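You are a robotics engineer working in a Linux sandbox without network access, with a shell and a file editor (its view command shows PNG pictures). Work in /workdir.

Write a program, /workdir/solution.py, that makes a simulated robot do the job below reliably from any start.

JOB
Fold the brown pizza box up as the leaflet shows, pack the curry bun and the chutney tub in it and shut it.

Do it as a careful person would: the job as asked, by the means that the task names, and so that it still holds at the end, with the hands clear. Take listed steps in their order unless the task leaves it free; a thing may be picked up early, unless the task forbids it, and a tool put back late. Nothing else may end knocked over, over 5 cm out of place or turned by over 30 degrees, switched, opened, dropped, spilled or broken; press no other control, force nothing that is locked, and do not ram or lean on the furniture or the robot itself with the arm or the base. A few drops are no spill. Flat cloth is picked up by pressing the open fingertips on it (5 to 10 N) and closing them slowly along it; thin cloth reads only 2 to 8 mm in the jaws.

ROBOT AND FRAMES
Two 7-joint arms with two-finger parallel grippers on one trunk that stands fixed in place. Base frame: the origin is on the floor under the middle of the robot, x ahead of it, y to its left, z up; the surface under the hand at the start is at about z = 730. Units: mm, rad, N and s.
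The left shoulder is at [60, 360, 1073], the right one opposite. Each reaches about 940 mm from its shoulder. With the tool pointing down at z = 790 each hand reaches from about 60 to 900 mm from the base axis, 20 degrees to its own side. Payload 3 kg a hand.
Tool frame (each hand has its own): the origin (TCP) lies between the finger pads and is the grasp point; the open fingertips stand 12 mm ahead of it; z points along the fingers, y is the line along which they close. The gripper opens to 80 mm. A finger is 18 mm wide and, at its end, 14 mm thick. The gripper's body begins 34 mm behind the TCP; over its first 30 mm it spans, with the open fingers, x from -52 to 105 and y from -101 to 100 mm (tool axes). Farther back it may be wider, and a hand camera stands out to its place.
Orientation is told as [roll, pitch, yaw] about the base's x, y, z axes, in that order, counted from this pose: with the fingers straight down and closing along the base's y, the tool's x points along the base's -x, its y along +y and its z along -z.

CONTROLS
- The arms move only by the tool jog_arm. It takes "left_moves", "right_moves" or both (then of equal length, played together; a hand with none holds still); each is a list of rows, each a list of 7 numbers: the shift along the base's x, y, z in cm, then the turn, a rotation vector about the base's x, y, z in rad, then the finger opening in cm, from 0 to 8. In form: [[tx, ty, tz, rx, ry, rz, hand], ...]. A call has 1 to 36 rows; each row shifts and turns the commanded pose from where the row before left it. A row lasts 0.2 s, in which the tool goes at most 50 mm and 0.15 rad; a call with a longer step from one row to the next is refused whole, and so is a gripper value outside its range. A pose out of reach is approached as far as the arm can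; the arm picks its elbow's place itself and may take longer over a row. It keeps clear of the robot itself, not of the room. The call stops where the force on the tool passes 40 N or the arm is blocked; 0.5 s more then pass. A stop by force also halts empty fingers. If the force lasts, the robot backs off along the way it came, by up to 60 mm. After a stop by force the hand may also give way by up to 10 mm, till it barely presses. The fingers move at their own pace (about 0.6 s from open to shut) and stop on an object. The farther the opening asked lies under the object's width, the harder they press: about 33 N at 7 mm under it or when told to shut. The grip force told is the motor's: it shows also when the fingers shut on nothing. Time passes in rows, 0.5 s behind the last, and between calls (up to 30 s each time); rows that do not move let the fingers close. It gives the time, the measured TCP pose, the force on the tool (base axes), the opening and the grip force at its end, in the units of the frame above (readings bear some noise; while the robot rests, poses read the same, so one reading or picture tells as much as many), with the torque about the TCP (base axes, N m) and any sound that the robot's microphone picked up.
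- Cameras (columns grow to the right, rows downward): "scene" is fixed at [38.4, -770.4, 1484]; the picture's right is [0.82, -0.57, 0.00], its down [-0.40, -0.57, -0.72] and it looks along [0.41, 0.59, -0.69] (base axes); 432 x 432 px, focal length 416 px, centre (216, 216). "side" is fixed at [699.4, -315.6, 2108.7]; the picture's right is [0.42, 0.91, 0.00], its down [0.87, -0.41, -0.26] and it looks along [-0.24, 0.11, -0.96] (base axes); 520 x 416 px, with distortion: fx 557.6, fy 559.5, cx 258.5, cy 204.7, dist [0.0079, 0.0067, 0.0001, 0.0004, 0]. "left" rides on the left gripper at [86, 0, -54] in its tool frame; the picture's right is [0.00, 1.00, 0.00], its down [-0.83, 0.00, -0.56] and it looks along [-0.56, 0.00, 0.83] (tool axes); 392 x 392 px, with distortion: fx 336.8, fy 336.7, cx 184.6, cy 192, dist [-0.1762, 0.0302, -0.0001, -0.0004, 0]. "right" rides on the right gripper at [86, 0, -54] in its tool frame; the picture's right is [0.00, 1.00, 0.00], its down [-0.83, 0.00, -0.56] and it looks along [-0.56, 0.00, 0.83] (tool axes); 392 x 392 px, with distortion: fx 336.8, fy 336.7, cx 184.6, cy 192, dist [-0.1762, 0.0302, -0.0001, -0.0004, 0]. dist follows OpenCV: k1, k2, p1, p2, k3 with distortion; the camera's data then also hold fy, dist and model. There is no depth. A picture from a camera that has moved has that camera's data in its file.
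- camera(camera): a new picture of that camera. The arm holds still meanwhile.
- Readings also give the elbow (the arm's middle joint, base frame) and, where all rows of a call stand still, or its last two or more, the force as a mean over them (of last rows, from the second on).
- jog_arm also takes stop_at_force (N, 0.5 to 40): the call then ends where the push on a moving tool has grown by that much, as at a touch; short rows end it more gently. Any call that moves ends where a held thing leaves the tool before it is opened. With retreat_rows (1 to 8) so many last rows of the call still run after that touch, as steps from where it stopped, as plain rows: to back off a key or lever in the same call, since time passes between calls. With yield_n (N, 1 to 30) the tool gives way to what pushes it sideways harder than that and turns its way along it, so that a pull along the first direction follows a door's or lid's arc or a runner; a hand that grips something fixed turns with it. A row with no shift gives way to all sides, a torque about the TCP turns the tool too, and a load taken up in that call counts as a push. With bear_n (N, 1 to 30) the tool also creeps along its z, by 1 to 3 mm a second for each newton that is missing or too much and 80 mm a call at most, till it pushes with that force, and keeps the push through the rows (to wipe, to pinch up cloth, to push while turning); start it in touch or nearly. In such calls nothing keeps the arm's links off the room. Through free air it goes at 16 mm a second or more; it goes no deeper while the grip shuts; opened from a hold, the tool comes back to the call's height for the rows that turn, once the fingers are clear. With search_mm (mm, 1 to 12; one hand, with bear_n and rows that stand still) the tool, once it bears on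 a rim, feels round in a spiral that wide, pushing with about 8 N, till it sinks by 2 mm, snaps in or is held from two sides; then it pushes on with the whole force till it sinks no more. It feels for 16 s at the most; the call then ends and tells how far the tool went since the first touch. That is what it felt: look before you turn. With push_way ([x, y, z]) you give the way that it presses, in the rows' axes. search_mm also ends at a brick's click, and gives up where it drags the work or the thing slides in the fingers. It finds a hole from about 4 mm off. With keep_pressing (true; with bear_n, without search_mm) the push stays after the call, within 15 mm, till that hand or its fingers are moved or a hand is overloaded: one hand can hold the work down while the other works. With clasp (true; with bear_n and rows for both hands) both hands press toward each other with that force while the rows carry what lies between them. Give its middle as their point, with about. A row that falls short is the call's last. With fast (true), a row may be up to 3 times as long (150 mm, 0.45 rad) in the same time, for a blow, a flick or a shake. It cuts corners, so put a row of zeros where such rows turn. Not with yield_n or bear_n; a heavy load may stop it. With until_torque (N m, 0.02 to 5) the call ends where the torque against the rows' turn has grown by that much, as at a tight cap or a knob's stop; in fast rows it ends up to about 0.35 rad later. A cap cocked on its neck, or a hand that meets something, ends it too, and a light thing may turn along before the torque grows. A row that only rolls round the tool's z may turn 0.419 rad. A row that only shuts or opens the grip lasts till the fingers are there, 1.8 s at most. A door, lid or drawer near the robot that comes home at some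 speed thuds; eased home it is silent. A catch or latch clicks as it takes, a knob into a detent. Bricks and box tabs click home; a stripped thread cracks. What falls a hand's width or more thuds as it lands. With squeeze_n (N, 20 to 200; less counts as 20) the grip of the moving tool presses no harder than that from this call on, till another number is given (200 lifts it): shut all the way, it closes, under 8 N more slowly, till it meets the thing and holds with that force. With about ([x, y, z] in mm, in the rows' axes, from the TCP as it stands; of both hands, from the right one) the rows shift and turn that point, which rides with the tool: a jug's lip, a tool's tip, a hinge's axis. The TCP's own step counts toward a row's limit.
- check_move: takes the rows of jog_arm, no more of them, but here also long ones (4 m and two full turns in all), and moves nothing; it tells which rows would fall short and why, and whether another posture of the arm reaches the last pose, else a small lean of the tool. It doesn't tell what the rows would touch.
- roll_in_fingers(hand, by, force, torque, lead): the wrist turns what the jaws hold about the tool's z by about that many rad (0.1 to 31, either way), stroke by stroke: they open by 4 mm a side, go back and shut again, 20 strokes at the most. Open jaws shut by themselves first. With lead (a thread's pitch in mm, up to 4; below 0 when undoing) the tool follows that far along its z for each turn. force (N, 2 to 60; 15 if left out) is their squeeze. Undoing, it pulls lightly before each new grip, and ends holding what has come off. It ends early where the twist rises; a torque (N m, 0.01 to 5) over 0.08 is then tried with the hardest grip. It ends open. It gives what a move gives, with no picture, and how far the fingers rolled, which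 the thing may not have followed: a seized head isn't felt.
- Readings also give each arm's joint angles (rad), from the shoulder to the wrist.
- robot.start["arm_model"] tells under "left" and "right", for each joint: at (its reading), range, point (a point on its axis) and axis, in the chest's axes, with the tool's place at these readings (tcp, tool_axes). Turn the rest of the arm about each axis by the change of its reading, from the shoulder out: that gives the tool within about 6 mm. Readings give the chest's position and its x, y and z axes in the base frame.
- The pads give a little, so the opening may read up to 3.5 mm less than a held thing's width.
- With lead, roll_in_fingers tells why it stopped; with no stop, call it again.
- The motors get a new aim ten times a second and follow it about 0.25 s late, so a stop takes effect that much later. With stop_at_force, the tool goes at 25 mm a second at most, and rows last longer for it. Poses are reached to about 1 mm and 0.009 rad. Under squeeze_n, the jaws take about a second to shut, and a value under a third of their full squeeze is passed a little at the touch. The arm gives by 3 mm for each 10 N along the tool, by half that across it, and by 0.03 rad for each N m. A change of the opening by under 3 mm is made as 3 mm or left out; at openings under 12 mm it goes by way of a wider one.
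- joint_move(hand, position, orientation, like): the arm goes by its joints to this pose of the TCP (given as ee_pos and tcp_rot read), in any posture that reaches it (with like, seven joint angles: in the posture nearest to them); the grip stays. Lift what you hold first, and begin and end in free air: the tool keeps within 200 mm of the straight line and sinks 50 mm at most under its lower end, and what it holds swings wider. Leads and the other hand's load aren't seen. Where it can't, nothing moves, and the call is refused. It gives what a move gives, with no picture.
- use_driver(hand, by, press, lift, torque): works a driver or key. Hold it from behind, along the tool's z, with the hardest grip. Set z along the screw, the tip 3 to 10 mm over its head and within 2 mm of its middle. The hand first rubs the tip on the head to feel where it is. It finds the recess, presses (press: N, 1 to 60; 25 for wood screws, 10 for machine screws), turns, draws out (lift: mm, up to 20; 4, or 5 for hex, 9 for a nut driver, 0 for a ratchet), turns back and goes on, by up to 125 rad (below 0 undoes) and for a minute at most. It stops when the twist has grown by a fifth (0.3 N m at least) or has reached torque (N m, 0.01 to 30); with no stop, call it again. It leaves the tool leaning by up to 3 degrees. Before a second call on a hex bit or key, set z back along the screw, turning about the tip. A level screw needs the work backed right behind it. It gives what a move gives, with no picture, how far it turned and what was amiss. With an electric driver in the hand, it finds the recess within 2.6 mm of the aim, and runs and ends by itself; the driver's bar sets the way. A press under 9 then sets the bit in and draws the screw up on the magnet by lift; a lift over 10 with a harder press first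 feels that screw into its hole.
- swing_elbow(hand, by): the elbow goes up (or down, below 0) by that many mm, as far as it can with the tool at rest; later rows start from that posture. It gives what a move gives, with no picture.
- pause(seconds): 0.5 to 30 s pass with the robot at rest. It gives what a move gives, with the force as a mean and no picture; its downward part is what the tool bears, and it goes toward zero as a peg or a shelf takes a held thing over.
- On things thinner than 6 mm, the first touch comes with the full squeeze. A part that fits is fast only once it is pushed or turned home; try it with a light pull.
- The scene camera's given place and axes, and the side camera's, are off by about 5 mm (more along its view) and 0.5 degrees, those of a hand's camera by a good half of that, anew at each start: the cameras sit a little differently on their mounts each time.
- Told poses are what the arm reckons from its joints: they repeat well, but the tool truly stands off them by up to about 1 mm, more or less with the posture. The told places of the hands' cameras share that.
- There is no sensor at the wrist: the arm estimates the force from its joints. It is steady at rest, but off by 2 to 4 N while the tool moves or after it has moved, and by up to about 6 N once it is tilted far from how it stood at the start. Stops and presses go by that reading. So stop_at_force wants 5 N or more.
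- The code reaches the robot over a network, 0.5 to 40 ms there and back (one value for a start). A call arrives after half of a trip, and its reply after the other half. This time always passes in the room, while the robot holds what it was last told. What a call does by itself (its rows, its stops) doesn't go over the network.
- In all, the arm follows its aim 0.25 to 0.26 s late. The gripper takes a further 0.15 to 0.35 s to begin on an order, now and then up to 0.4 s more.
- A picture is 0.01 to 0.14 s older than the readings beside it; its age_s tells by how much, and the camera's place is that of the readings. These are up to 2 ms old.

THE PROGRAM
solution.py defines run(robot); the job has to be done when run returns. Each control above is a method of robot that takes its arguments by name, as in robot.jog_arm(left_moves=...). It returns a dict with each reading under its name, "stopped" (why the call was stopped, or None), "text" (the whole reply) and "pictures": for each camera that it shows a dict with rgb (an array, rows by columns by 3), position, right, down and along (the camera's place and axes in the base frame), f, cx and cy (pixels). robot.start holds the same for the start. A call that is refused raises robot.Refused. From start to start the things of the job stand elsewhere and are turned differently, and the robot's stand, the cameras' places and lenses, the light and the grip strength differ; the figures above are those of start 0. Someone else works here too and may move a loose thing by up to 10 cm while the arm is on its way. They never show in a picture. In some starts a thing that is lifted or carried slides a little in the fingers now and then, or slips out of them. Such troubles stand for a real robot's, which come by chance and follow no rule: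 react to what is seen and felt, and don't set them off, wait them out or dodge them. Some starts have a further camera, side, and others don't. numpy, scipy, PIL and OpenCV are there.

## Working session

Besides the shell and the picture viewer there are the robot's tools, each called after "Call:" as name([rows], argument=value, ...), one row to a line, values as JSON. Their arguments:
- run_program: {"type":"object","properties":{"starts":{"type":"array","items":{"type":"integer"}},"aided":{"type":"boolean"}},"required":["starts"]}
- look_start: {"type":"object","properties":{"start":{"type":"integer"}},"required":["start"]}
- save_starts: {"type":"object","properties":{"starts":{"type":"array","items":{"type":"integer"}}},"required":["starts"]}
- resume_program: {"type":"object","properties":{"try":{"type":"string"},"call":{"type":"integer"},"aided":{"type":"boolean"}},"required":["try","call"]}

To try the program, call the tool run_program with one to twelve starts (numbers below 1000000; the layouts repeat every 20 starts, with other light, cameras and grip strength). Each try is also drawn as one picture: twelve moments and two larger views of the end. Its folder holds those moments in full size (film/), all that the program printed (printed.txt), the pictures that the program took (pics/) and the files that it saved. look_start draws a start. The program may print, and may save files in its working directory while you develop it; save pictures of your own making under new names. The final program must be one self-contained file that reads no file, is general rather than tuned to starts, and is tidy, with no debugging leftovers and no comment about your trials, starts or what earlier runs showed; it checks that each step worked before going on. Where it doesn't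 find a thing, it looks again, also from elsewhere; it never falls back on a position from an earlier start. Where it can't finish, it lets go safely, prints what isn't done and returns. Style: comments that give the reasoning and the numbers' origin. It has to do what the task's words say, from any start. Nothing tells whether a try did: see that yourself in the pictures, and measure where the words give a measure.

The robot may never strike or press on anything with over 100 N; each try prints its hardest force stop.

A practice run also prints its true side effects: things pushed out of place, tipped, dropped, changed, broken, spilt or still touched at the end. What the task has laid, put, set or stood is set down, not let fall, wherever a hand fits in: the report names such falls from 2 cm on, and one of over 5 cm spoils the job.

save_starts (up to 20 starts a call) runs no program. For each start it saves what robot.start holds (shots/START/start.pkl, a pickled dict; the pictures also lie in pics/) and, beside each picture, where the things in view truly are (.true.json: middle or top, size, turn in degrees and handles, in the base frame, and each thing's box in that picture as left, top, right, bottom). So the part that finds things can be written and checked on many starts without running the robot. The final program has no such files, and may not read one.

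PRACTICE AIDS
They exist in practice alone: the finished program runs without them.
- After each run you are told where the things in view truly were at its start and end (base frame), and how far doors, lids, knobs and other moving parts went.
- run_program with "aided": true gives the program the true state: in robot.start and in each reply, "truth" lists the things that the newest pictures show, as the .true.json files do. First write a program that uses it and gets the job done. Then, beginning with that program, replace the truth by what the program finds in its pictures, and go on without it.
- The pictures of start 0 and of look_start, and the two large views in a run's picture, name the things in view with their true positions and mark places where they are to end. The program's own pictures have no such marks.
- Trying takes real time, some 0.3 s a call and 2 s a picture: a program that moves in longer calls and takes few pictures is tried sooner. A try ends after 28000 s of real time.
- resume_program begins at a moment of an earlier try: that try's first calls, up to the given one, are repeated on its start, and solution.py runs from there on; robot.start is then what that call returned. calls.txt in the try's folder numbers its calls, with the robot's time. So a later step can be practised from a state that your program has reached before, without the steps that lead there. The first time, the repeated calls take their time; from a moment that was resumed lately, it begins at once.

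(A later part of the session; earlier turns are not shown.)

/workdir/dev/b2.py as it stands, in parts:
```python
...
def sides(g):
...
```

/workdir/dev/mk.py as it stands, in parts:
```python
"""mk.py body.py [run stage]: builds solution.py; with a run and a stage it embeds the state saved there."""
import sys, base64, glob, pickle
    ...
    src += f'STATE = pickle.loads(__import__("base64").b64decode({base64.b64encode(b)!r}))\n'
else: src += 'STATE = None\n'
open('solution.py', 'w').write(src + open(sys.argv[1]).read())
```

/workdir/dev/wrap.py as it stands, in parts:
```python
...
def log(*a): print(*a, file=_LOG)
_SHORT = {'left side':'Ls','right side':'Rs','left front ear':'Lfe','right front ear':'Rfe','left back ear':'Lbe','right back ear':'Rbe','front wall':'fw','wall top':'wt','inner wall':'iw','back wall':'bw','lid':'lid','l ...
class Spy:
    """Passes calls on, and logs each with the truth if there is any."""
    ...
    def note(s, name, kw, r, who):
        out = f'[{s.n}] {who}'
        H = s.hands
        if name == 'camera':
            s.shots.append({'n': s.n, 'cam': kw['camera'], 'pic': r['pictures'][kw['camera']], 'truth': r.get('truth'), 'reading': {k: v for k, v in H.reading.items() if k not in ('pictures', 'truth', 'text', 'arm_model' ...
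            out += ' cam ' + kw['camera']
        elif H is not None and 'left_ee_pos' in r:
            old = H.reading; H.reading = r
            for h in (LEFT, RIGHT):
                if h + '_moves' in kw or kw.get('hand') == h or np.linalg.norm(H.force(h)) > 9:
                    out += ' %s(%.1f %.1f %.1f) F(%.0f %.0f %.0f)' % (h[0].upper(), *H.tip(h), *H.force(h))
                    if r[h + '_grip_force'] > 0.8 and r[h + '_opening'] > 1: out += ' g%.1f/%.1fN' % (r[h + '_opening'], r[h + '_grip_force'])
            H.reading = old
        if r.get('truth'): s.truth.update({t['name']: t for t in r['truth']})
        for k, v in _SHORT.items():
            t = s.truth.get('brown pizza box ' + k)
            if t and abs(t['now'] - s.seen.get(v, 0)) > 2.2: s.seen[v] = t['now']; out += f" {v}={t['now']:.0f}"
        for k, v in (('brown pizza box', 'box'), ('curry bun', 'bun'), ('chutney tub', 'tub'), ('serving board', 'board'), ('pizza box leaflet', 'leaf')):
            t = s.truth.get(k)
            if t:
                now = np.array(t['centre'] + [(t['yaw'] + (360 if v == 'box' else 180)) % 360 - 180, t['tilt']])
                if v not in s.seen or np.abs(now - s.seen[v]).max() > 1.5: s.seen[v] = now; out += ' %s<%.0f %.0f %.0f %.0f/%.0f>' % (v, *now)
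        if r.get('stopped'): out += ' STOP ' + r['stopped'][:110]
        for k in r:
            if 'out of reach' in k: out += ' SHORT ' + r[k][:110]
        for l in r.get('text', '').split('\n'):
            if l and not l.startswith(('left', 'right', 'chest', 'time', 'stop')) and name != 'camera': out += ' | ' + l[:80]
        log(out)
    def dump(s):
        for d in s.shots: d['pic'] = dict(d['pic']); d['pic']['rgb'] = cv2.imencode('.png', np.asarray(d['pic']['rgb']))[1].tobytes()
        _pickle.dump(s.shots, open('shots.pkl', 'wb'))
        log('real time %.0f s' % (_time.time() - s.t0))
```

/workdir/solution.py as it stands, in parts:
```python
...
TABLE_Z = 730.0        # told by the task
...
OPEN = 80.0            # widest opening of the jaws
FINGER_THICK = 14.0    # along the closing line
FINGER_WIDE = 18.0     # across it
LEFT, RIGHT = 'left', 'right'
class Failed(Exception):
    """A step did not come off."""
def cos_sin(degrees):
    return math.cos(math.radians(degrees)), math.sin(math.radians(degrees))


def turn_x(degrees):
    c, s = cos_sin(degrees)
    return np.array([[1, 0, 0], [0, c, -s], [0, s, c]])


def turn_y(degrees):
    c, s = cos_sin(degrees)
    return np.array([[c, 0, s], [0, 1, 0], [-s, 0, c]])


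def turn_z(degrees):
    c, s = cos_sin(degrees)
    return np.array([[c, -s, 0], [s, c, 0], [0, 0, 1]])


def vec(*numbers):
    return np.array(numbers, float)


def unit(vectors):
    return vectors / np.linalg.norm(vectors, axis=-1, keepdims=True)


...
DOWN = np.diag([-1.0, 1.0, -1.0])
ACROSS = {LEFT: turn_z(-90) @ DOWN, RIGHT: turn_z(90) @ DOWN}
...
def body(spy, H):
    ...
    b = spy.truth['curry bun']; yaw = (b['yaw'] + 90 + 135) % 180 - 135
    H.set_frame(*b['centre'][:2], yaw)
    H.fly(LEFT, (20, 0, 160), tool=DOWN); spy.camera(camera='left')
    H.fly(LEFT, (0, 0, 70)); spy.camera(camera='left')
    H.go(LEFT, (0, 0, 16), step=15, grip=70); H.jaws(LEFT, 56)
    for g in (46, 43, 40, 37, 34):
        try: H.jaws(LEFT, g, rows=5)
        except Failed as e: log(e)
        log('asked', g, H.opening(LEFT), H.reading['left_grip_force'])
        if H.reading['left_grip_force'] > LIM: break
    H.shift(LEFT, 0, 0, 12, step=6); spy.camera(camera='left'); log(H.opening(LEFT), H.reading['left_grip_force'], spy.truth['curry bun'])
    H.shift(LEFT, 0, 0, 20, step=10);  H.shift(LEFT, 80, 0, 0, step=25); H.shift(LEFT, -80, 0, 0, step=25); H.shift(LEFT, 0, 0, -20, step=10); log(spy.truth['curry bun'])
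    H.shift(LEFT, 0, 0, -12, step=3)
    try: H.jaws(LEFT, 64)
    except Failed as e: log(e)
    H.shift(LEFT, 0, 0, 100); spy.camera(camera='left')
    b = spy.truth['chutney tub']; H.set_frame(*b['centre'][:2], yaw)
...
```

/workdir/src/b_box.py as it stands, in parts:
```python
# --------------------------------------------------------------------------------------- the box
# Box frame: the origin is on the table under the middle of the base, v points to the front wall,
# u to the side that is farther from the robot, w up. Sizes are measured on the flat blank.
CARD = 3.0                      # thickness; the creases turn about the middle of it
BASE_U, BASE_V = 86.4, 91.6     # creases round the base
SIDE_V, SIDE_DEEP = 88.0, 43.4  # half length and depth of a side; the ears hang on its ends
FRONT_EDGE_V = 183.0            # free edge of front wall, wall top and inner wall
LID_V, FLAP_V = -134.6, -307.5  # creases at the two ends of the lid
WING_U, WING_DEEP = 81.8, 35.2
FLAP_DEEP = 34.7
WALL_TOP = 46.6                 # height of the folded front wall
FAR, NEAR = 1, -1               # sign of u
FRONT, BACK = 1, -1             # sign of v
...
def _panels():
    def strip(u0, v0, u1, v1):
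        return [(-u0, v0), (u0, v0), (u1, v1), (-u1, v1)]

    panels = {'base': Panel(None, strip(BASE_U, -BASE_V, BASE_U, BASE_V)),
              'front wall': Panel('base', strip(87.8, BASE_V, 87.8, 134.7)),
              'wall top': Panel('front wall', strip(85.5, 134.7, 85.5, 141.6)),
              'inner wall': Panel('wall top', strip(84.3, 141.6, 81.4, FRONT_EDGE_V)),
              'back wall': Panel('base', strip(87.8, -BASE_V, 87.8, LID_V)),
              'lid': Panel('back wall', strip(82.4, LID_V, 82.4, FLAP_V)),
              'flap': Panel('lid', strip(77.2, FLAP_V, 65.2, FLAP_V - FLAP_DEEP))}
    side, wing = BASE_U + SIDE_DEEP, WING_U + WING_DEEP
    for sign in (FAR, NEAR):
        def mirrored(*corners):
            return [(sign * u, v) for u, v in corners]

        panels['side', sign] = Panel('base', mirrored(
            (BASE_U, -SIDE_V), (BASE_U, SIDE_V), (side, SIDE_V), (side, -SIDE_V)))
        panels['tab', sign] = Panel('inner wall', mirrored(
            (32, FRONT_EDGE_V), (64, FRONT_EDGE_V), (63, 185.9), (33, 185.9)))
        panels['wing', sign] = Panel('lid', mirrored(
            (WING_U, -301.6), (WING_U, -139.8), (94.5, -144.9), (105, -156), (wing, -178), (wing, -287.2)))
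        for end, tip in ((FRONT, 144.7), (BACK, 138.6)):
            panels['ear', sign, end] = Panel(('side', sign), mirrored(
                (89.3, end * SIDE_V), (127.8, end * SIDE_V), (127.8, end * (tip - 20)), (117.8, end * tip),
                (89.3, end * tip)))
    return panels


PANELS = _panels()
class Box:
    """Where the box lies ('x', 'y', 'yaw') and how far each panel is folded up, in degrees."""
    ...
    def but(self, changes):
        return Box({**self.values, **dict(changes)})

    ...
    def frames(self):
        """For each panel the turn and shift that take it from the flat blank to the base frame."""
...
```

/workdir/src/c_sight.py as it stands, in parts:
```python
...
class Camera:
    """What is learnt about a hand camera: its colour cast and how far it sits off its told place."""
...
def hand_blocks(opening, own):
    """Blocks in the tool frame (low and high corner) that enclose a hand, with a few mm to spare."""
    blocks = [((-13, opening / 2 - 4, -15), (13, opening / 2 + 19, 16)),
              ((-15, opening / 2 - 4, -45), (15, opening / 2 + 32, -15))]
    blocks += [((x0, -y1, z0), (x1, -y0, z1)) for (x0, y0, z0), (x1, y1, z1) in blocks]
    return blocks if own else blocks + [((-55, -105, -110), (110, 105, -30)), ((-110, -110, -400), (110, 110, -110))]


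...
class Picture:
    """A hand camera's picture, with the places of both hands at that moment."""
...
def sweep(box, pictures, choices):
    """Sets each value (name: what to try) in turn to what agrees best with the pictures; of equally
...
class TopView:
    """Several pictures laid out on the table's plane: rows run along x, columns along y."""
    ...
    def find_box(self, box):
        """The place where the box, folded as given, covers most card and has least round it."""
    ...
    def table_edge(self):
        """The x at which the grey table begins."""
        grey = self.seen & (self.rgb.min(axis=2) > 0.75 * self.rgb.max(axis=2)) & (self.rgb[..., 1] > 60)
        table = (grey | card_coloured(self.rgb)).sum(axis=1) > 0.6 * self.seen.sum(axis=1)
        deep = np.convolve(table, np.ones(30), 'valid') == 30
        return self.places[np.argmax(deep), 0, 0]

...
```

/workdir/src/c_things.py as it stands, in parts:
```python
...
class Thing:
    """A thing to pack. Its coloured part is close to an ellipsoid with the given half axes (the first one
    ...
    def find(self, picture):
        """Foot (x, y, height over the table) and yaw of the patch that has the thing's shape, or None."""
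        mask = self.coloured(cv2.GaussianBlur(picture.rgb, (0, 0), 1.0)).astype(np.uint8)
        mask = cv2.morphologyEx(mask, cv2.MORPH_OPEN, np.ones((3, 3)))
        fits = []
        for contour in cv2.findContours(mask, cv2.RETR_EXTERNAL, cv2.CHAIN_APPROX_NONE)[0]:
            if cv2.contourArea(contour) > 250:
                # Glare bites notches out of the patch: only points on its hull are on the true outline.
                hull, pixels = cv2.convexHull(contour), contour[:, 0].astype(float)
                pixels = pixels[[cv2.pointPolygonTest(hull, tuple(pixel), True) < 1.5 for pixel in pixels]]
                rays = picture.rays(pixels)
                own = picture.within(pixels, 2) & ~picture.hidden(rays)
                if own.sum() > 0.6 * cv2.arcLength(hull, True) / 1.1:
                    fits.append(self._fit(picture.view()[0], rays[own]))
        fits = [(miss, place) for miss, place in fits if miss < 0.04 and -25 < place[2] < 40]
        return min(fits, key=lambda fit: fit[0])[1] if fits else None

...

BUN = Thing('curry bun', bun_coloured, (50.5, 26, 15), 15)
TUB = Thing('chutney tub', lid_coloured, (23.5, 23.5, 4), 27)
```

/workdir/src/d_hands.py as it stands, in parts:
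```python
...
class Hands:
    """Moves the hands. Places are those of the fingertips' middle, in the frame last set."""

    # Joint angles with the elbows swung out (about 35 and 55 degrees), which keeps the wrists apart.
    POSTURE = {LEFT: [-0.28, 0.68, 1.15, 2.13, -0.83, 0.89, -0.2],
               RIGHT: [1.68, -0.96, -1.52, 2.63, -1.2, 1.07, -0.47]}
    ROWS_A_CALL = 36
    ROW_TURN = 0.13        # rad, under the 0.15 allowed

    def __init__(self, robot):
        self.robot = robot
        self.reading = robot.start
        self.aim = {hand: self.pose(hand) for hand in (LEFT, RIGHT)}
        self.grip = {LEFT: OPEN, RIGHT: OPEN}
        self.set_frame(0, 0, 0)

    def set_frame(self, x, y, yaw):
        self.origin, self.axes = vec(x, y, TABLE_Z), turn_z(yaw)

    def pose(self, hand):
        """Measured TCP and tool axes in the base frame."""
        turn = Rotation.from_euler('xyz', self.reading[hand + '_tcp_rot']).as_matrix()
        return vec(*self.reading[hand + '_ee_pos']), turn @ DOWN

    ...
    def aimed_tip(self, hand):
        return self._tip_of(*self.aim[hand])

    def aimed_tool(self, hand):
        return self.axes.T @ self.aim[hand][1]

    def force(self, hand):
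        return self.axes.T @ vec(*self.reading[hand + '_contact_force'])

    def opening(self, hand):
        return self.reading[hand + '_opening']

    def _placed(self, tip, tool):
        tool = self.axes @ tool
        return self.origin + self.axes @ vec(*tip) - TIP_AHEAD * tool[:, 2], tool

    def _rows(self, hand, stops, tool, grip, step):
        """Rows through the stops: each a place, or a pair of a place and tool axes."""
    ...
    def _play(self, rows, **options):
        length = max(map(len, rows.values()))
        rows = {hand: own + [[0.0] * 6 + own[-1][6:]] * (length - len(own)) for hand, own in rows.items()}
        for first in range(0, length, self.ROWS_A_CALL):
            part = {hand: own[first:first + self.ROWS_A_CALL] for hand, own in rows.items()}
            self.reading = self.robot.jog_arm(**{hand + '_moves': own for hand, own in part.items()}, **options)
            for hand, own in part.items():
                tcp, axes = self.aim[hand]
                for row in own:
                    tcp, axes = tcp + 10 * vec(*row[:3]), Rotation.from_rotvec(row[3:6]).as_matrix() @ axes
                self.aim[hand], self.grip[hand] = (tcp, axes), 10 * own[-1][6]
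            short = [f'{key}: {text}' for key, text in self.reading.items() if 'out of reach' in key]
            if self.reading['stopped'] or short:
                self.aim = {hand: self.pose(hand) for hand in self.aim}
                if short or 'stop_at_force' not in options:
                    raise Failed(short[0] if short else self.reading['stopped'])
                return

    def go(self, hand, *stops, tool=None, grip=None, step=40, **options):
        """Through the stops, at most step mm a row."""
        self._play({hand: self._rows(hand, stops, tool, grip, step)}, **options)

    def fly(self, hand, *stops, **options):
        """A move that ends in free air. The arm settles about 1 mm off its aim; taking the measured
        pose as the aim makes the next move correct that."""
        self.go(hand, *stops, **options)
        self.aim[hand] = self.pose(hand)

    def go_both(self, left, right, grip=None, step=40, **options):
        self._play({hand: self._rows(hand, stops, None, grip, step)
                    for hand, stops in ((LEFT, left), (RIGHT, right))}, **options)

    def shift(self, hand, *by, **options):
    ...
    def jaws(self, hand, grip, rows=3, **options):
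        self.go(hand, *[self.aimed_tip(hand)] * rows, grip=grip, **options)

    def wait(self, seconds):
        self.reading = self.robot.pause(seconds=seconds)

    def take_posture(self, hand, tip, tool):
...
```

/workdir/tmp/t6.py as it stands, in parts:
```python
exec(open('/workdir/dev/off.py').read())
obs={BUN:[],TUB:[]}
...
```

```bash
cd /workdir; sed -i 's/if miss < 0.04 and/if miss < 0.03 and/' src/c_things.py
python3 - <<'E'
s=open('src/d_hands.py').read()
s=s.replace('''    ROWS_A_CALL = 36
''','''    SHOULDER = {LEFT: vec(60, 360), RIGHT: vec(60, -360)}
    ROWS_A_CALL = 36
''')
s=s.replace('''    def _placed(self, tip, tool):
''','''    def reachable(self, hand, tip):
        """The nearest place at that height which the arm reaches with the fingers down. The higher the
        hand, the sooner the elbow is fully bent."""
        away = (self.origin + self.axes @ vec(*tip))[:2] - self.SHOULDER[hand]
        distance = np.linalg.norm(away)
        change = np.clip(distance, 250 + 0.42 * tip[2], 800) - distance
        return vec(*tip) + self.axes.T @ vec(*unit(away), 0) * change

    def _placed(self, tip, tool):
''')
s=s.replace('''                if short or 'stop_at_force' not in options:
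                    raise Failed(short[0] if short else self.reading['stopped'])
                return
''','''                raise Failed(short[0] if short else self.reading['stopped'])
''')
s=s.replace('''    def go_both(self, left, right, grip=None, step=40, **options):
        self._play({hand: self._rows(hand, stops, None, grip, step)
                    for hand, stops in ((LEFT, left), (RIGHT, right))}, **options)
''','''    def fly_both(self, left, right, grip=None):
        self._play({hand: self._rows(hand, stops, None, grip, 40) for hand, stops in ((LEFT, left), (RIGHT, right))})
        self.aim = {hand: self.pose(hand) for hand in self.aim}
''')
s=s.replace('''        self.go(hand, *[self.aimed_tip(hand)] * rows, grip=grip, **options)
''','''        """A light touch that ends while the jaws move stops the call as a lost load; they go on regardless."""
        try:
            self.go(hand, *[self.aimed_tip(hand)] * rows, grip=grip, **options)
        except Failed as trouble:
            if 'left the tool' not in str(trouble):
                raise
''')
open('src/d_hands.py','w').write(s)
E
cat > src/e_job.py <<'E'


class Edge:
    """The free edge of a panel, and the lower corner of the finger that works on it."""

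    def __init__(self, panel, hand, crease, outward, depth, tool, grip, corner):
        self.panel, self.hand, self.depth, self.tool, self.grip = panel, hand, depth, tool, grip
        self.outward = vec(*outward, 0)
        self.start = vec(*crease, 0) - corner[0] * self.outward - vec(0, 0, corner[1])

    @classmethod
    def hooked(cls, panel, hand, u, v, depth):
        """By the inner face of one finger of the open hand, rolled a little to keep the other one off the card."""
        sign = panel[1]
        return cls(panel, hand, (sign * u, v), (sign, 0), depth, turn_y(2.5 * sign) @ ACROSS[hand], OPEN, (39.5, -2.3))

    def at(self, out, up):
        """Where the fingertips' middle is with that corner so far out from the crease and up from the table."""
        return self.start + out * self.outward + vec(0, 0, up)

    def arc(self, angle, into, under):
        """The corner against the panel standing at that angle, under mm below its edge and pressed into it."""
        c, s = cos_sin(angle)
        if angle > 90:
            out, up = (self.depth - under) * c, (self.depth - under) * s
        else:
            out, up = (self.depth - into) * c, (self.depth - 0.3 * into) * s - under
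        return self.at(out + CARD / 2 * s, up + CARD / 2 * (1 - c))


def on_lid(back_wall, lid, along, u=0.0, inside=0.0):
    """A place on the lid's outer face, along mm from its crease, with back wall and lid at these angles."""
    turn, shift = Box({'back wall': back_wall, 'lid': lid}).frames()['lid']
    return turn @ vec(u, LID_V - along, inside) + shift - vec(0, 0, TABLE_Z)


def check(condition, trouble):
    if not condition:
        raise Failed(trouble)


# --------------------------------------------------------------------------------------- the job

class Job:
    TRIES = 3
    HOME = {LEFT: (470, 60, 200), RIGHT: (470, -480, 200)}      # free air with room for a joint move
    BEST_SPOT = vec(470, -165)      # both hands reach all of the blank here
    VIEW_HEIGHT = 170               # from here a camera takes in the blank's whole width

    def __init__(self, robot):
        self.robot = robot
        self.hands = Hands(robot)
        self.cameras = {LEFT: Camera(), RIGHT: Camera()}
        self.box = Box()
        self.spot = None        # where the box is worked on
        self.last_seen = {}     # of bun and tub
        self.held = None        # hand and v at which the box is pressed down

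    def steps(self):
        return [('find the blank', self.survey),
                ('fold the near side up', lambda: self.fold_side(NEAR)),
                ('move the blank to free room', self.move_to_spot),
                ('fold the far side up', lambda: self.fold_side(FAR)),
                ('fold the back ears in', lambda: self.fold_ears(BACK, 150)),
                ('fold the front ears in', lambda: self.fold_ears(FRONT, 105)),
                ('fold the front wall up', self.fold_front_wall),
                ('lock the inner wall', self.lock_inner_wall),
                ('move the tray within reach', self.move_tray),
                ('set the back ears', lambda: self.fold_ears(BACK, 165, dwell=8)),
                ('fold the near wing', lambda: self.fold_wing(NEAR)),
                ('fold the far wing', lambda: self.fold_wing(FAR)),
                ('fold the flap', self.fold_flap),
                ('raise back wall and lid', self.raise_lid),
                ('pack the curry bun', lambda: self.pack(BUN)),
                ('pack the chutney tub', lambda: self.pack(TUB)),
                ('shut the box', self.shut)]

    def work(self):
        steps = self.steps()
        for done, (name, step) in enumerate(steps):
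            if not self.attempt(name, step):
                print('Not done:', '; '.join(name for name, _ in steps[done:]))
                return
        print('The box is folded, packed and shut.')

    def attempt(self, name, step):
        for tried in range(self.TRIES):
            try:
                if tried:
                    self.find_again()
                step()
                return True
            except (Failed, self.robot.Refused) as trouble:
                print(f'Could not {name}: {trouble}')
                self.let_go()
        return False

    def let_go(self):
        """Opens jaws that hold something and lifts both hands off the work."""
        self.held = None
        for hand in (LEFT, RIGHT):
            try:
                if self.hands.opening(hand) > 1.5:
                    self.hands.jaws(hand, min(self.hands.opening(hand) + 16, OPEN))
                u, v, w = self.hands.tip(hand)
                self.hands.fly(hand, self.hands.reachable(hand, (u, v, max(w, 110))), step=20)
            except (Failed, self.robot.Refused) as trouble:
                print(f'The {hand} hand could not draw back: {trouble}')

    # ---- looking

    def picture(self, hand):
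        data = self.robot.camera(camera=hand)['pictures'][hand]
        return Picture(self.cameras[hand], data, [
            (*self.hands.pose(each), hand_blocks(self.hands.opening(each), each == hand)) for each in (LEFT, RIGHT)])

    def believe(self, box):
        self.box = box
        self.hands.set_frame(*box.place)

    def fit(self, box, pictures, changed=()):
        """The panels named as changed may stand at any angle; other folded ones may have crept a little."""
        box = sweep(box, pictures, [(name, range(0, 120, 5)) for name in changed])
        loose = {name: 15 if name in changed else 3 for name in PANELS if name in changed or box[name]}
        box, share = fit_box(box, pictures, {'x': 6, 'y': 6, 'yaw': 2, **loose})
        check(share > 0.35, 'the box is not seen where it was')
        self.believe(box)

    def look(self, hands, *changed):
        self.fit(self.box, [self.picture(hand) for hand in hands], changed)

    def view(self, hand, v, height=VIEW_HEIGHT):
        return self.hands.reachable(hand, (0, v, height)), ACROSS[hand]

    def look_from(self, hand, v, *changed):
        self.hands.fly(hand, self.view(hand, v), grip=OPEN)
        self.look([hand], *changed)

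    def go_home(self):
        self.hands.set_frame(0, 0, 0)
        self.hands.fly_both(*[[(self.HOME[hand], ACROSS[hand])] for hand in (LEFT, RIGHT)], grip=OPEN)
        self.hands.set_frame(*self.box.place)

    def survey(self):
        """Finds the blank, the things and free room from high up, and learns the cameras' true places from
        the blank's outline seen from several sides."""
        hands, pictures = self.hands, []
        hands.set_frame(0, 0, 0)
        tool = turn_y(24) @ DOWN        # the cameras then look nearly straight down
        for left_y, right_y in ((300, -90), (60, -370)):
            hands.fly_both([((430, left_y, 320), tool)], [((430, right_y, 320), tool)], grip=OPEN)
            pictures += [self.picture(LEFT), self.picture(RIGHT)]
        box, share = fit_box(TopView(pictures).find_box(Box()), pictures, {'x': 20, 'y': 20, 'yaw': 5})
        check(share > 0.2, 'no blank is in view')
        for thing in (BUN, TUB):
            self.last_seen[thing] = next((place for place in map(thing.find, pictures) if place is not None), None)

        for hand in (RIGHT, LEFT):
            hands.take_posture(hand, self.HOME[hand], ACROSS[hand])
        self.believe(box)
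        views = []
        for left_v, right_v, height in ((110, -130, self.VIEW_HEIGHT), (150, -240, 100)):
            hands.fly_both([self.view(LEFT, left_v, height)], [self.view(RIGHT, right_v, height)])
            views += [self.picture(LEFT), self.picture(RIGHT)]
        box, share = fit_box(box, pictures + views, {'x': 20, 'y': 20, 'yaw': 5}, list(self.cameras.values()))
        check(share > 0.45, 'the blank is not seen alike from all sides')
        self.believe(box)
        self.spot = self.free_spot(TopView(pictures))

    def free_spot(self, top):
        """The place for the blank, squared up to the robot, that leaves the hands room all round it."""
        clutter, edge = top.clutter(self.box), top.table_edge()

        def cost(spot):
            low, high = spot + (-150, -375), spot + (180, 230)
            intrusion = np.minimum(clutter - low, high - clutter).min(axis=1)
            return 20 * intrusion.max(initial=0) + np.linalg.norm(spot - self.BEST_SPOT)

        return min((vec(x, y) for x in np.arange(max(edge + 105, 350), 540, 5) for y in range(-270, -120, 5)), key=cost)

    def find_again(self):
        """After a mishap: looks from both ends for the box as it was last folded."""
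        if self.spot is None:
            return
        self.hands.fly_both([self.view(LEFT, 150, 240)], [self.view(RIGHT, -230, 240)], grip=OPEN)
        pictures, box = [self.picture(LEFT), self.picture(RIGHT)], self.box
        for reach in (120, 40, 15):
            box = sweep(box, pictures, [(name, box[name] + scale * np.linspace(-reach, reach, 17))
                                        for name, scale in (('x', 1), ('y', 1), ('yaw', 0.3))])
        self.fit(box, pictures)

    # ---- holding and moving the box

    def release(self):
        if self.held:
            hand, v = self.held
            self.held = None
            self.hands.fly(hand, (0, v, 70))

    def hold(self, hand, v, other_v, force=27):
        """Presses the card onto the table with the open fingers, while the other hand waits at other_v.
        The friction of 27 N stands up to a bite; 40 N would stop the arm."""
        hands, other = self.hands, LEFT if hand == RIGHT else RIGHT
        if self.held == (hand, v):
            return
        self.release()
        stops = {hand: [self.view(hand, v, 90)], other: [self.view(other, other_v)]}
        hands.fly_both(stops[LEFT], stops[RIGHT], grip=OPEN)
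        self.look([other, hand])
        hands.fly(hand, (0, v, 12), tool=ACROSS[hand], step=30)
        hands.go(hand, (0, v, 4), (0, v, 3 - force / 3.5), step=2)
        self.held = hand, v
        for _ in range(3):
            missing = force - hands.force(hand)[2]
            if missing < 2.5:
                return
            hands.shift(hand, 0, 0, -missing / 3, step=2.5)     # the arm gives 3 mm for 10 N
        check(hands.force(hand)[2] > force / 2, 'the holding hand meets nothing')

    def pinch_side(self, hand, sign, v, tool):
        """Takes a side between the jaws, which sets it upright."""
        hands = self.hands
        hands.fly(hand, hands.reachable(hand, (sign * 92, v, 75)), (sign * 92, v, 14), tool=tool, grip=OPEN, step=25)
        hands.go(hand, (sign * 92, v, 9), (sign * BASE_U, v, 9), step=3)
        hands.jaws(hand, 0, rows=5, squeeze_n=35)
        check(1 < hands.opening(hand) < 8, 'the side is not between the jaws')

    def unpinch(self, hand):
        self.hands.jaws(hand, OPEN)
        u, v, _ = self.hands.aimed_tip(hand)
        self.hands.fly(hand, self.hands.reachable(hand, (u, v, 75)))

    def move_to_spot(self):
        """Slides the box over the table by its near side."""
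        hands = self.hands
        for _ in range(self.TRIES):
            goal = vec(*self.spot, 0)
            if (np.abs(self.box.place - goal) < (12, 15, 3)).all():
                return
            self.release()
            hands.set_frame(0, 0, 0)
            hands.fly(RIGHT, (470, -530, 170), tool=ACROSS[RIGHT])
            hands.set_frame(*self.box.place)
            self.look_from(LEFT, 60)
            self.pinch_side(LEFT, NEAR, 0, ACROSS[LEFT])
            start = self.box.place
            hands.set_frame(0, 0, 0)
            hands.go(LEFT, *[(turn_z(yaw) @ vec(-BASE_U, 0, 9) + (x, y, 0), turn_z(yaw) @ ACROSS[LEFT])
                             for x, y, yaw in np.linspace(start, goal, 13)[1:]], step=15)
            self.believe(self.box.but(zip(Box.PLACE, goal)))
            self.unpinch(LEFT)
            hands.fly_both([self.view(LEFT, 110)], [self.view(RIGHT, -130)])
            self.look([LEFT, RIGHT], ('side', NEAR))
        raise Failed('the box does not follow the hand')

    def move_tray(self):
        """With the front folded up, 90 mm of room come free; the left hand needs them to reach the lid."""
        self.spot[1] = max(self.box['y'], min(self.BEST_SPOT[1], self.spot[1] + 90))
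        self.move_to_spot()

    # ---- folding

    def pry(self, edge, into, view_v):
        """Gets a flat panel off the table. The fingertip stands on the table beside it, is pressed against
        its cut edge and takes it up by friction. Let go at 48 degrees, the panel stays some degrees up."""
        hands, hand, depth = self.hands, edge.hand, edge.depth
        for more in (0, 1, 2, -1):
            if self.box[edge.panel] > 6:
                return
            hands.fly(hand, edge.at(depth + 7, 70), edge.at(depth + 7, 8), tool=edge.tool, grip=edge.grip, step=30)
            hands.go(hand, edge.at(depth + 6, 2.5), *[edge.at(depth + 6, up) for up in np.arange(1.6, -2.1, -0.9)], step=3)
            level = vec(0, 0, np.clip(hands.tip(hand)[2] - edge.at(0, 0)[2], -1, 1))
            bite = [edge.at(depth + 6, 0.8), edge.at(depth - 3.5, 0.8), edge.at(depth - 3.5, -2.5),
                    edge.at(depth - into - more, -2.5)]
            hands.go(hand, *(bite + level), step=2.5)
            hands.go(hand, *[edge.arc(angle, into + more + angle / 20, 2.5) + level for angle in range(6, 49, 7)], step=8)
            caught = (np.linalg.norm(hands.force(hand)) > 3.5
                      and np.linalg.norm(hands.tip(hand) - hands.aimed_tip(hand)) > 1.5)
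            hands.go(hand, edge.at(depth + 6, 35), edge.at(depth + 6, 80), step=20)
            self.look_from(hand, view_v, edge.panel)
            if caught and self.box[edge.panel] > 2:
                return
        raise Failed('its edge does not come off the table')

    def bend(self, edge, top, under, dwell=0, press=()):
        """Slides the finger under a pried panel and carries it over to the angle top. Card keeps about 0.63
        of what it is bent past 30 degrees, and more the longer it is kept there."""
        hands, hand, depth = self.hands, edge.hand, edge.depth
        rest = max(self.box[edge.panel], 0)
        out = depth * cos_sin(rest)[0]
        hands.fly(hand, edge.at(out + 8, depth + 30), edge.at(out + 8, 8), tool=edge.tool, grip=edge.grip, step=30)
        way = [edge.arc(angle, 5, under) for angle in (*range(20, top, 10), top) if angle > rest]
        hands.go(hand, edge.at(out + 5, 2), edge.at(out - 3, 2), *way, *press, step=6)
        if dwell:
            hands.wait(dwell)
        back = [edge.arc(angle, 5, under) for angle in range(top - 10, 60, -15)]
        hands.go(hand, *back, edge.at(0.8 * depth + 5, 0.75 * depth), edge.at(0.8 * depth + 5, depth + 40), step=20)

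    def fold_side(self, sign):
        edge = Edge.hooked(('side', sign), LEFT, BASE_U, 58, SIDE_DEEP)
        self.hold(RIGHT, -55, 130)
        self.pry(edge, 10, 130)
        self.bend(edge, 128, 10, dwell=20)
        self.look_from(LEFT, 130, edge.panel)
        check(self.box[edge.panel] > 50, 'it does not stay up')

    def fold_ears(self, end, top, dwell=0):
        """The outer finger of the half open hand sweeps each ear round its crease, 36 mm out from it."""
        hands, hand, grip = self.hands, LEFT if end == FRONT else RIGHT, 50
        if end == FRONT:
            self.hold(RIGHT, -55, 130)
        else:
            self.hold(LEFT, 55 if self.box['front wall'] else 112, -130, force=18)
        for sign in (FAR, NEAR):
            lean = 1 / math.tan(math.radians(self.box['side', sign] + 5))

            def against(angle, gap=0.0, up=0.0):
                c, s = cos_sin(angle)
                clear = FINGER_THICK / 2 * abs(c) + FINGER_WIDE / 2 * abs(s) + CARD / 2 + gap
                u, v = BASE_U + 30 * lean - 36 * s + clear * c, SIDE_V + 36 * c + clear * s
                return vec(sign * (u - (grip + FINGER_THICK) / 2), end * v, 24 + 22 * lean * s + up)

            first = max(self.box['ear', sign, end] - 25, 0)
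            hands.fly(hand, hands.reachable(hand, against(first, 14, 50)), against(first, 14), tool=ACROSS[hand], grip=grip)
            hands.go(hand, *map(against, np.linspace(first, top, 11)), step=15)
            if dwell:
                hands.wait(dwell)
            hands.go(hand, *map(against, range(top - 15, 44, -15)), against(45, 10), against(45, 10, 45), step=20)
            self.believe(self.box.but({('ear', sign, end): 0.63 * (top - 30)}))
        self.look_from(hand, 130 * end, ('ear', FAR, end), ('ear', NEAR, end))

    def fold_front_wall(self):
        """Front wall, wall top and inner wall go up as one, pushed with the side of the shut fingers."""
        edge = Edge('front wall', LEFT, (0, BASE_V), (0, 1), FRONT_EDGE_V - BASE_V, ACROSS[LEFT], 0, (-FINGER_WIDE / 2, 0))
        self.hold(RIGHT, -55, 130)
        self.pry(edge, 8, 170)
        self.bend(edge, 110, 15)
        self.look_from(LEFT, 170, 'front wall')
        check(self.box['front wall'] > 30, 'it does not stay up')

    def lock_inner_wall(self):
        """The rear finger pushes the inner wall over the ears and down, the jaws press it against the front
        wall till its tabs are in their slots. Meanwhile the right hand sets one side after the other
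        upright, so that its ear gets between the two walls."""
        hands, leaning = self.hands, turn_x(15) @ ACROSS[RIGHT]     # away from the left hand
        self.release()
        self.pinch_side(RIGHT, FAR, -65, leaning)
        hands.shift(RIGHT, 0, 0, -7, step=2)
        hands.fly(LEFT, (0, 215, 110), (0, 215, 45), tool=DOWN, grip=30)
        roof = ((169, 50), (149, 62), (129, 72), (114, 76), (103, 71), (95, 64), (90, 57), (87, 52))
        hands.go(LEFT, *[(0, v, w) for v, w in roof], step=6)
        hands.shift(RIGHT, 0, 0, 7, step=3)
        self.unpinch(RIGHT)
        self.pinch_side(RIGHT, NEAR, -65, leaning)
        hands.go(LEFT, (0, 83, 45), (0, 81, 38), (0, 80, 30), (0, 80, 10), step=3)
        self.unpinch(RIGHT)
        hands.go(LEFT, (0, 80, 4.5), step=2)
        for _ in range(self.TRIES):
            hands.go(LEFT, *[(0, 85, 4.5)] * 8, grip=0, squeeze_n=200, step=2)
            locked = hands.opening(LEFT) < 13       # three layers of card are 9 mm
            hands.jaws(LEFT, 30, rows=5)
            if locked:
                break
        hands.shift(LEFT, 0, 0, 60, step=20)
        check(locked, 'the two walls do not come together')
        hands.fly(LEFT, (0, 88, 56), grip=0)
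        hands.go(LEFT, (0, 88, WALL_TOP - 6), step=2)
        hands.go(LEFT, (0, 88, 90))
        self.believe(self.box.but({'front wall': 90, 'wall top': 82, 'inner wall': 98, ('side', FAR): 88,
                                   ('side', NEAR): 88, ('ear', FAR, FRONT): 90, ('ear', NEAR, FRONT): 90}))
        hands.fly_both([self.view(LEFT, 130)], [self.view(RIGHT, -130)], grip=OPEN)
        self.look([LEFT, RIGHT], 'front wall', ('side', FAR), ('side', NEAR))
        check(min(self.box[name] for name in ('front wall', ('side', FAR), ('side', NEAR))) > 80, 'the walls spring open')

    def fold_wing(self, sign):
        """A wing has to stand square by itself to pass inside the side: it is pressed down flat for a while."""
        if sign == NEAR:
            hand, v, view_v = LEFT, -187, -120
            self.hold(RIGHT, -298, view_v)
        else:
            hand, v, view_v = RIGHT, -278, -330
            self.hold(LEFT, -165, view_v)
        edge = Edge.hooked(('wing', sign), hand, WING_U, v, WING_DEEP)
        self.pry(edge, 10, view_v)
        self.bend(edge, 160, 9, dwell=20, press=[edge.at(-25, up) for up in (9, 7, 5)])
        self.look_from(hand, view_v, edge.panel)
        check(self.box[edge.panel] > 82, 'it springs back too far')

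    def fold_flap(self):
        """The flap has to stay about 15 degrees short of square: its spring is what holds the lid shut."""
        place = 'flap', RIGHT, (0, FLAP_V), (0, -1), FLAP_DEEP
        self.hold(LEFT, -185, -350)
        self.pry(Edge(*place, DOWN, 0, (-FINGER_THICK, 0)), 8, -350)
        self.bend(Edge(*place, ACROSS[RIGHT], 0, (-FINGER_WIDE / 2, 0)), 145, 8)
        self.look_from(RIGHT, -350, 'flap')
        check(self.box['flap'] > 55, 'it springs back too far')

    def raise_lid(self):
        """The lid is lifted by its far wing till it stays off the table, then pushed upright from behind."""
        hands = self.hands
        self.hold(LEFT, 55, -250, force=16)
        if self.box['back wall'] < 12:
            def by_wing(angle):
                return on_lid(angle, 0, 127, WING_U, 13.5), turn_x(15 - 0.8 * angle) @ ACROSS[RIGHT]

            tip, tool = by_wing(0)
            hands.fly(RIGHT, tip + (0, -13, 50), tool=tool, grip=30)
            hands.go(RIGHT, tip, step=15)
            hands.jaws(RIGHT, 0, rows=5, squeeze_n=20)
            check(1 < hands.opening(RIGHT) < 8, 'the wing is not between the jaws')
            hands.go(RIGHT, *map(by_wing, (*range(5, 71, 6), *range(64, 21, -7))), step=25)
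            hands.jaws(RIGHT, 30)
            hands.shift(RIGHT, *hands.aimed_tool(RIGHT)[:, 2] * -50)
            self.look_from(RIGHT, -300, 'back wall')
            check(self.box['back wall'] > 12, 'the lid falls back onto the table')

        tool = turn_x(30) @ ACROSS[RIGHT]

        def behind(angle):
            return on_lid(min(angle, 90), max(angle - 90, 0), 160) - turn_x(30) @ vec(0, FINGER_WIDE / 2, 0)

        first = self.box['back wall'] - 4
        hands.fly(RIGHT, behind(first) + (0, -50, 90), behind(first) + (0, -45, 0), tool=tool, grip=0)
        hands.go(RIGHT, *map(behind, np.linspace(first, 103, 13)), step=20)
        hands.wait(30)
        hands.go(RIGHT, *map(behind, np.linspace(95, 35, 8)), behind(35) + (0, -40, 0), behind(35) + (0, -40, 60), step=25)
        self.release()
        hands.fly_both([self.view(LEFT, 130)], [self.view(RIGHT, -320, 200)], grip=OPEN)
        self.look([LEFT, RIGHT], 'back wall')
        check(self.box['back wall'] > 30, 'the back wall does not stay up')

    # ---- packing

    def search(self, thing):
        """Looks where the thing was last seen, then round there, then all over the left hand's part of the table."""
        hands, last = self.hands, self.last_seen[thing]
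        views = [(x, y, 260) for y in (120, 320, -100) for x in (400, 600)]
        if last is not None:
            views = [(*last[:2], 150), (*last[:2], 260)] + views
        hands.set_frame(0, 0, 0)
        for x, y, height in views:
            # Its camera stands 86 mm aside and looks 34 degrees inward: this brings the place between the fingers.
            hands.fly(LEFT, hands.reachable(LEFT, (x, y - 20 + 0.25 * height, height)), tool=ACROSS[LEFT], grip=OPEN)
            place = thing.find(self.picture(LEFT))
            if place is not None:
                return place
        raise Failed('it is nowhere to be seen')

    def hover(self, thing, place):
        """Comes close over the thing, jaws across it, till a last look finds it still there."""
        hands = self.hands
        for _ in range(4):
            yaw = (place[3] + 135) % 180 - 135 if thing is BUN else 0      # least turn to how it goes into the box
            hands.set_frame(*place[:2], yaw)
            hands.fly(LEFT, (20, 0, 85), tool=DOWN, grip=72)
            seen = thing.find(self.picture(LEFT))
            if seen is not None and np.linalg.norm(seen[:2] - place[:2]) < 15:
                hands.set_frame(*seen[:2], yaw + ((seen[3] - yaw + 90) % 180 - 90 if thing is BUN else 0))
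                self.last_seen[thing] = seen
                return seen
            place = self.search(thing) if seen is None else seen
        raise Failed('it does not lie still')

    def in_tray(self, thing, place):
        """Whether the thing stands on the base, clear of where wings and flap come down."""
        u, v, _ = turn_z(-self.box['yaw']) @ (place[:3] - vec(self.box['x'], self.box['y'], 0))
        extent = np.linalg.norm(turn_z(place[3] - self.box['yaw']) * thing.half_axes, axis=1)
        return abs(u) + extent[0] < 76 and -84 < v - extent[1] and v + extent[1] < 72 and place[2] < 12

    def pack(self, thing):
        hands = self.hands
        u, tool, grip = (-24, ACROSS[LEFT], 44.5) if thing is BUN else (40, DOWN, 41)
        place = self.search(thing)
        if self.in_tray(thing, place):
            return
        foot = BOARD if self.hover(thing, place)[2] > BOARD / 2 else CARD / 2
        hands.fly(LEFT, (0, 0, 50), tool=DOWN)
        hands.go(LEFT, (0, 0, foot + 5), step=12)
        hands.jaws(LEFT, grip, rows=6, squeeze_n=20)
        if hands.reading['left_grip_force'] < 1.5:
            hands.jaws(LEFT, grip - 3, rows=6)
        check(hands.reading['left_grip_force'] > 1.2, 'the jaws close on nothing')
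        over_foot = hands.tip(LEFT)[2] - foot
        height = WALL_TOP + 10 + over_foot
        hands.go(LEFT, (0, 0, height), step=10)
        hands.set_frame(*self.box.place)
        hands.fly(LEFT, (u, -5, height), tool=tool, step=20)
        hands.go(LEFT, (u, -5, CARD + over_foot + 4), step=10)
        hands.go(LEFT, (u, -5, CARD + over_foot), step=2)
        hands.jaws(LEFT, 62, rows=4)
        hands.go(LEFT, (u, -5, 90), step=20)
        hands.fly(LEFT, self.view(LEFT, 30, 150), grip=OPEN)
        picture = self.picture(LEFT)
        self.fit(self.box, [picture, self.picture(RIGHT)])
        place = self.last_seen[thing] = thing.find(picture)
        check(place is not None and self.in_tray(thing, place), 'it does not lie inside the tray')

    # ---- shutting

    def shut(self):
        """The front finger of the open right hand brings the lid over. The left fingertips first keep the tray
        from sliding, then bend the flap in behind the front wall."""
        hands = self.hands
        back_wall, first = self.box['back wall'], self.box['back wall'] + self.box['lid'] - 7

        def pushing(angle):
            """angle counts back wall and lid together. The finger backs toward the crease to make room."""
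            wall = min(back_wall + angle - first - 7, 90)
            along, lean = np.interp(angle, (110, 145, 160), (160, 87, 76)), np.interp(angle, (130, 160), (30, 20))
            corner = OPEN / 2 + FINGER_THICK * (180 - angle > lean)
            return on_lid(wall, angle - wall, along) - turn_x(lean) @ vec(0, corner, 0), turn_x(lean) @ DOWN

        hands.fly(LEFT, ((0, 170, 130), DOWN), ((0, 170, 130), ACROSS[RIGHT]), ((0, 125, 70), turn_x(-60) @ ACROSS[RIGHT]),
                  grip=0)
        hands.go(LEFT, (0, 96, 45), step=8)
        tip, tool = pushing(first)
        hands.fly(RIGHT, tip + (0, -50, 70), tip + (0, -25, 0), tool=tool, grip=OPEN)
        hands.go(RIGHT, *map(pushing, np.linspace(first, 150, 20)), step=15)
        hands.go(RIGHT, *map(pushing, (160, 166)), step=3)
        hands.go(LEFT, (0, 112, 45), (0, 112, 56.5), (0, 95, 56.5), step=8)
        hands.go(LEFT, (0, 83, 56.5), step=2)
        hands.go(RIGHT, pushing(172), step=1)
        hands.go(LEFT, (0, 125, 58), step=5)
        for angle in (176, 180, 183):
            hands.go(RIGHT, pushing(angle), step=1)
            if np.linalg.norm(hands.force(RIGHT)) > 15:
                break
        hands.shift(RIGHT, 0, -4, 15, step=5)
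        hands.fly(RIGHT, (0, -110, 130), step=20)
        hands.fly(LEFT, ((0, 170, 130), ACROSS[RIGHT]), ((0, 170, 150), DOWN))
        self.believe(self.box.but({'back wall': 89, 'lid': 91, 'flap': 88}))
        hands.fly_both([self.view(LEFT, 200, 110)], [self.view(RIGHT, -200, 110)], grip=OPEN)
        self.look([LEFT, RIGHT], 'lid')
        check(self.box['lid'] > 86, 'the lid does not stay down')


def run(robot):
    Job(robot).work()
E
sed -i 's/^WALL_TOP = 46.6 .*/&/' src/b_box.py
python3 - <<'E'
s=open('/workdir/src/c_things.py').read()
s=s.replace("BUN = Thing(","BOARD = 12.0        # thickness of the serving board\nBUN = Thing(")
open('/workdir/src/c_things.py','w').write(s)
E
cat > dev/devjob.py <<'E'


_TN = {'left side':('side',1),'right side':('side',-1),'left front ear':('ear',1,1),'right front ear':('ear',-1,1),'left back ear':('ear',1,-1),'right back ear':('ear',-1,-1),'front wall':'front wall','wall top':'wall top','inner wall':'inner wall','back wall':'back wall','lid':'lid','left lid wing':('wing',1),'right lid wing':('wing',-1),'lid flap':'flap'}
_SN = {v: _SHORT[k] for k, v in _TN.items()}
_fit_box = fit_box
def fit_box(*a, **k):
    r = _fit_box(*a, **k); DevJob.share = r[1]; return r
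class DevJob(Job):
    def true_box(s):
        T = s.robot.truth; b = T.get('brown pizza box')
        if b: return Box({'x': b['centre'][0], 'y': b['centre'][1], 'yaw': (b['yaw'] + 360) % 360 - 180., **{v: float(T['brown pizza box ' + k]['now']) for k, v in _TN.items() if 'brown pizza box ' + k in T}})
    def fit(s, box, pictures, changed=()):
        t0 = _time.process_time(); err = None
        s.robot.fits.append({'n': s.robot.n, 'count': len(pictures), 'box': dict(box.values), 'changed': changed, 'cams': {h: (c.gains, c.offset.copy()) for h, c in s.cameras.items()}})
        try: Job.fit(s, box, pictures, changed)
        except Failed as e: err = e
        s.report(changed, t0)
        if TRUST and s.true_box():
            T = s.true_box(); s.believe(T.but({k: 0.0 for k in PANELS if abs(T[k]) < 2.5 and not box[k]}))
        elif err: raise err
    def report(s, changed=(), t0=None):
        T = s.true_box(); out = '    fit %.2f' % DevJob.share + (' %.1fs' % (_time.process_time() - t0) if t0 else '')
        if T:
            d = s.box.place - T.place; out += ' err(%.1f %.1f %.1f)' % (*(turn_z(-T['yaw'])[:2, :2] @ d[:2]), d[2])
            out += ''.join(' %s %.0f/%.0f' % (_SN[k], s.box[k], T[k]) for k in _SN if k in changed or abs(s.box[k] - T[k]) > 6)
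        else: out += ' at(%.1f %.1f %.1f)' % tuple(s.box.place) + ''.join(' %s %.0f' % (_SN[k], s.box[k]) for k in changed)
        log(out)
    def survey(s):
        Job.survey(s); s.report(); log('    spot', s.spot, {t.name: p for t, p in s.last_seen.items()}, [c.offset * [1, 1, 1, 57, 57, 57] for c in s.cameras.values()])
    def attempt(s, name, step):
        if s.skip:
            s.skip = name != STATE['name']; return True
        if s.stop: return False
        log('==', name, 't=%.0f' % s.hands.reading['time'], 'elbows', [np.array(s.hands.reading[h + '_elbow']).round() for h in (LEFT, RIGHT)])
        def logged():
            try: step()
            except Exception as e: log('!!', name, repr(e)[:300]); raise
        ok = Job.attempt(s, name, logged)
        st = {'name': name, 'n': s.robot.n, 'box': s.box.values, 'spot': s.spot, 'held': s.held, 'seen': {t.name: p for t, p in s.last_seen.items()}, 'cams': {h: c.__dict__ for h, c in s.cameras.items()},
              'hands': {k: v for k, v in s.hands.__dict__.items() if k not in ('robot', 'reading')}, 'reading': {k: v for k, v in s.hands.reading.items() if k not in ('pictures', 'truth', 'arm_model')}, 'spy': s.robot.seen,
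              'extra': {k: v for k, v in s.__dict__.items() if k not in ('robot', 'hands', 'cameras', 'box', 'spot', 'held', 'last_seen', 'skip', 'stop')}}
        _pickle.dump(st, open('state_%s.pkl' % name.replace(' ', '_'), 'wb'))
        s.stop = bool(UNTIL and UNTIL in name)
        return ok
def run(robot):
    spy = Spy(robot); job = DevJob(spy); spy.hands = job.hands; job.skip = bool(STATE); job.stop = False; spy.fits = []
    if TRIES: job.TRIES = TRIES
    if STATE:
        spy.n = STATE['n']; spy.seen = STATE['spy']; job.box = Box(STATE['box']); job.spot = STATE['spot']; job.held = STATE['held']; job.last_seen = {t: STATE['seen'][t.name] for t in (BUN, TUB)}
        job.hands.__dict__.update(STATE['hands']); job.hands.reading = STATE['reading']; job.__dict__.update(STATE['extra'])
        for h, c in STATE['cams'].items(): job.cameras[h].__dict__.update(c)
    try: job.work()
    except Exception: log(_tb.format_exc()); raise
    finally:
        spy.dump(); _pickle.dump(spy.fits, open('fits.pkl', 'wb'))
E
cat > mk <<'E'
#!/usr/bin/env python3
"""mk final | mk [trust=1] [until=word] [tries=n] [run=057_start4 after=word] [extra=file]"""
import sys, glob, pickle, base64, os
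os.chdir('/workdir')
src = ''.join(open(f).read() for f in sorted(glob.glob('src/*.py')))
if sys.argv[1:] != ['final']:
    o = dict(a.split('=') for a in sys.argv[1:])
    src += open('dev/wrap.py').read() + f"TRUST = {o.get('trust', 0)}; UNTIL = {o.get('until', '').replace('_', ' ')!r}; TRIES = {o.get('tries', 0)}\n"
    if 'run' in o:
        d = glob.glob(f"runs/{o['run']}*")[0]; f, = glob.glob(f"{d}/state_*{o['after']}*.pkl"); b = open(f, 'rb').read()
        print('resume', d[5:], 'call', pickle.loads(b)['n'])
        src += f'STATE = _pickle.loads(_b64.b64decode({base64.b64encode(b)!r}))\n'
    else: src += 'STATE = None\n'
    src += open('dev/devjob.py').read()
    if 'extra' in o: src += open(o['extra']).read()
open('solution.py', 'w').write(src); compile(src, 'solution.py', 'exec')
E
chmod +x mk; ./mk trust=1 tries=2 && python3 -m pyflakes solution.py 2>&1 | head
```

```text
python3.13: No module named pyflakes
```

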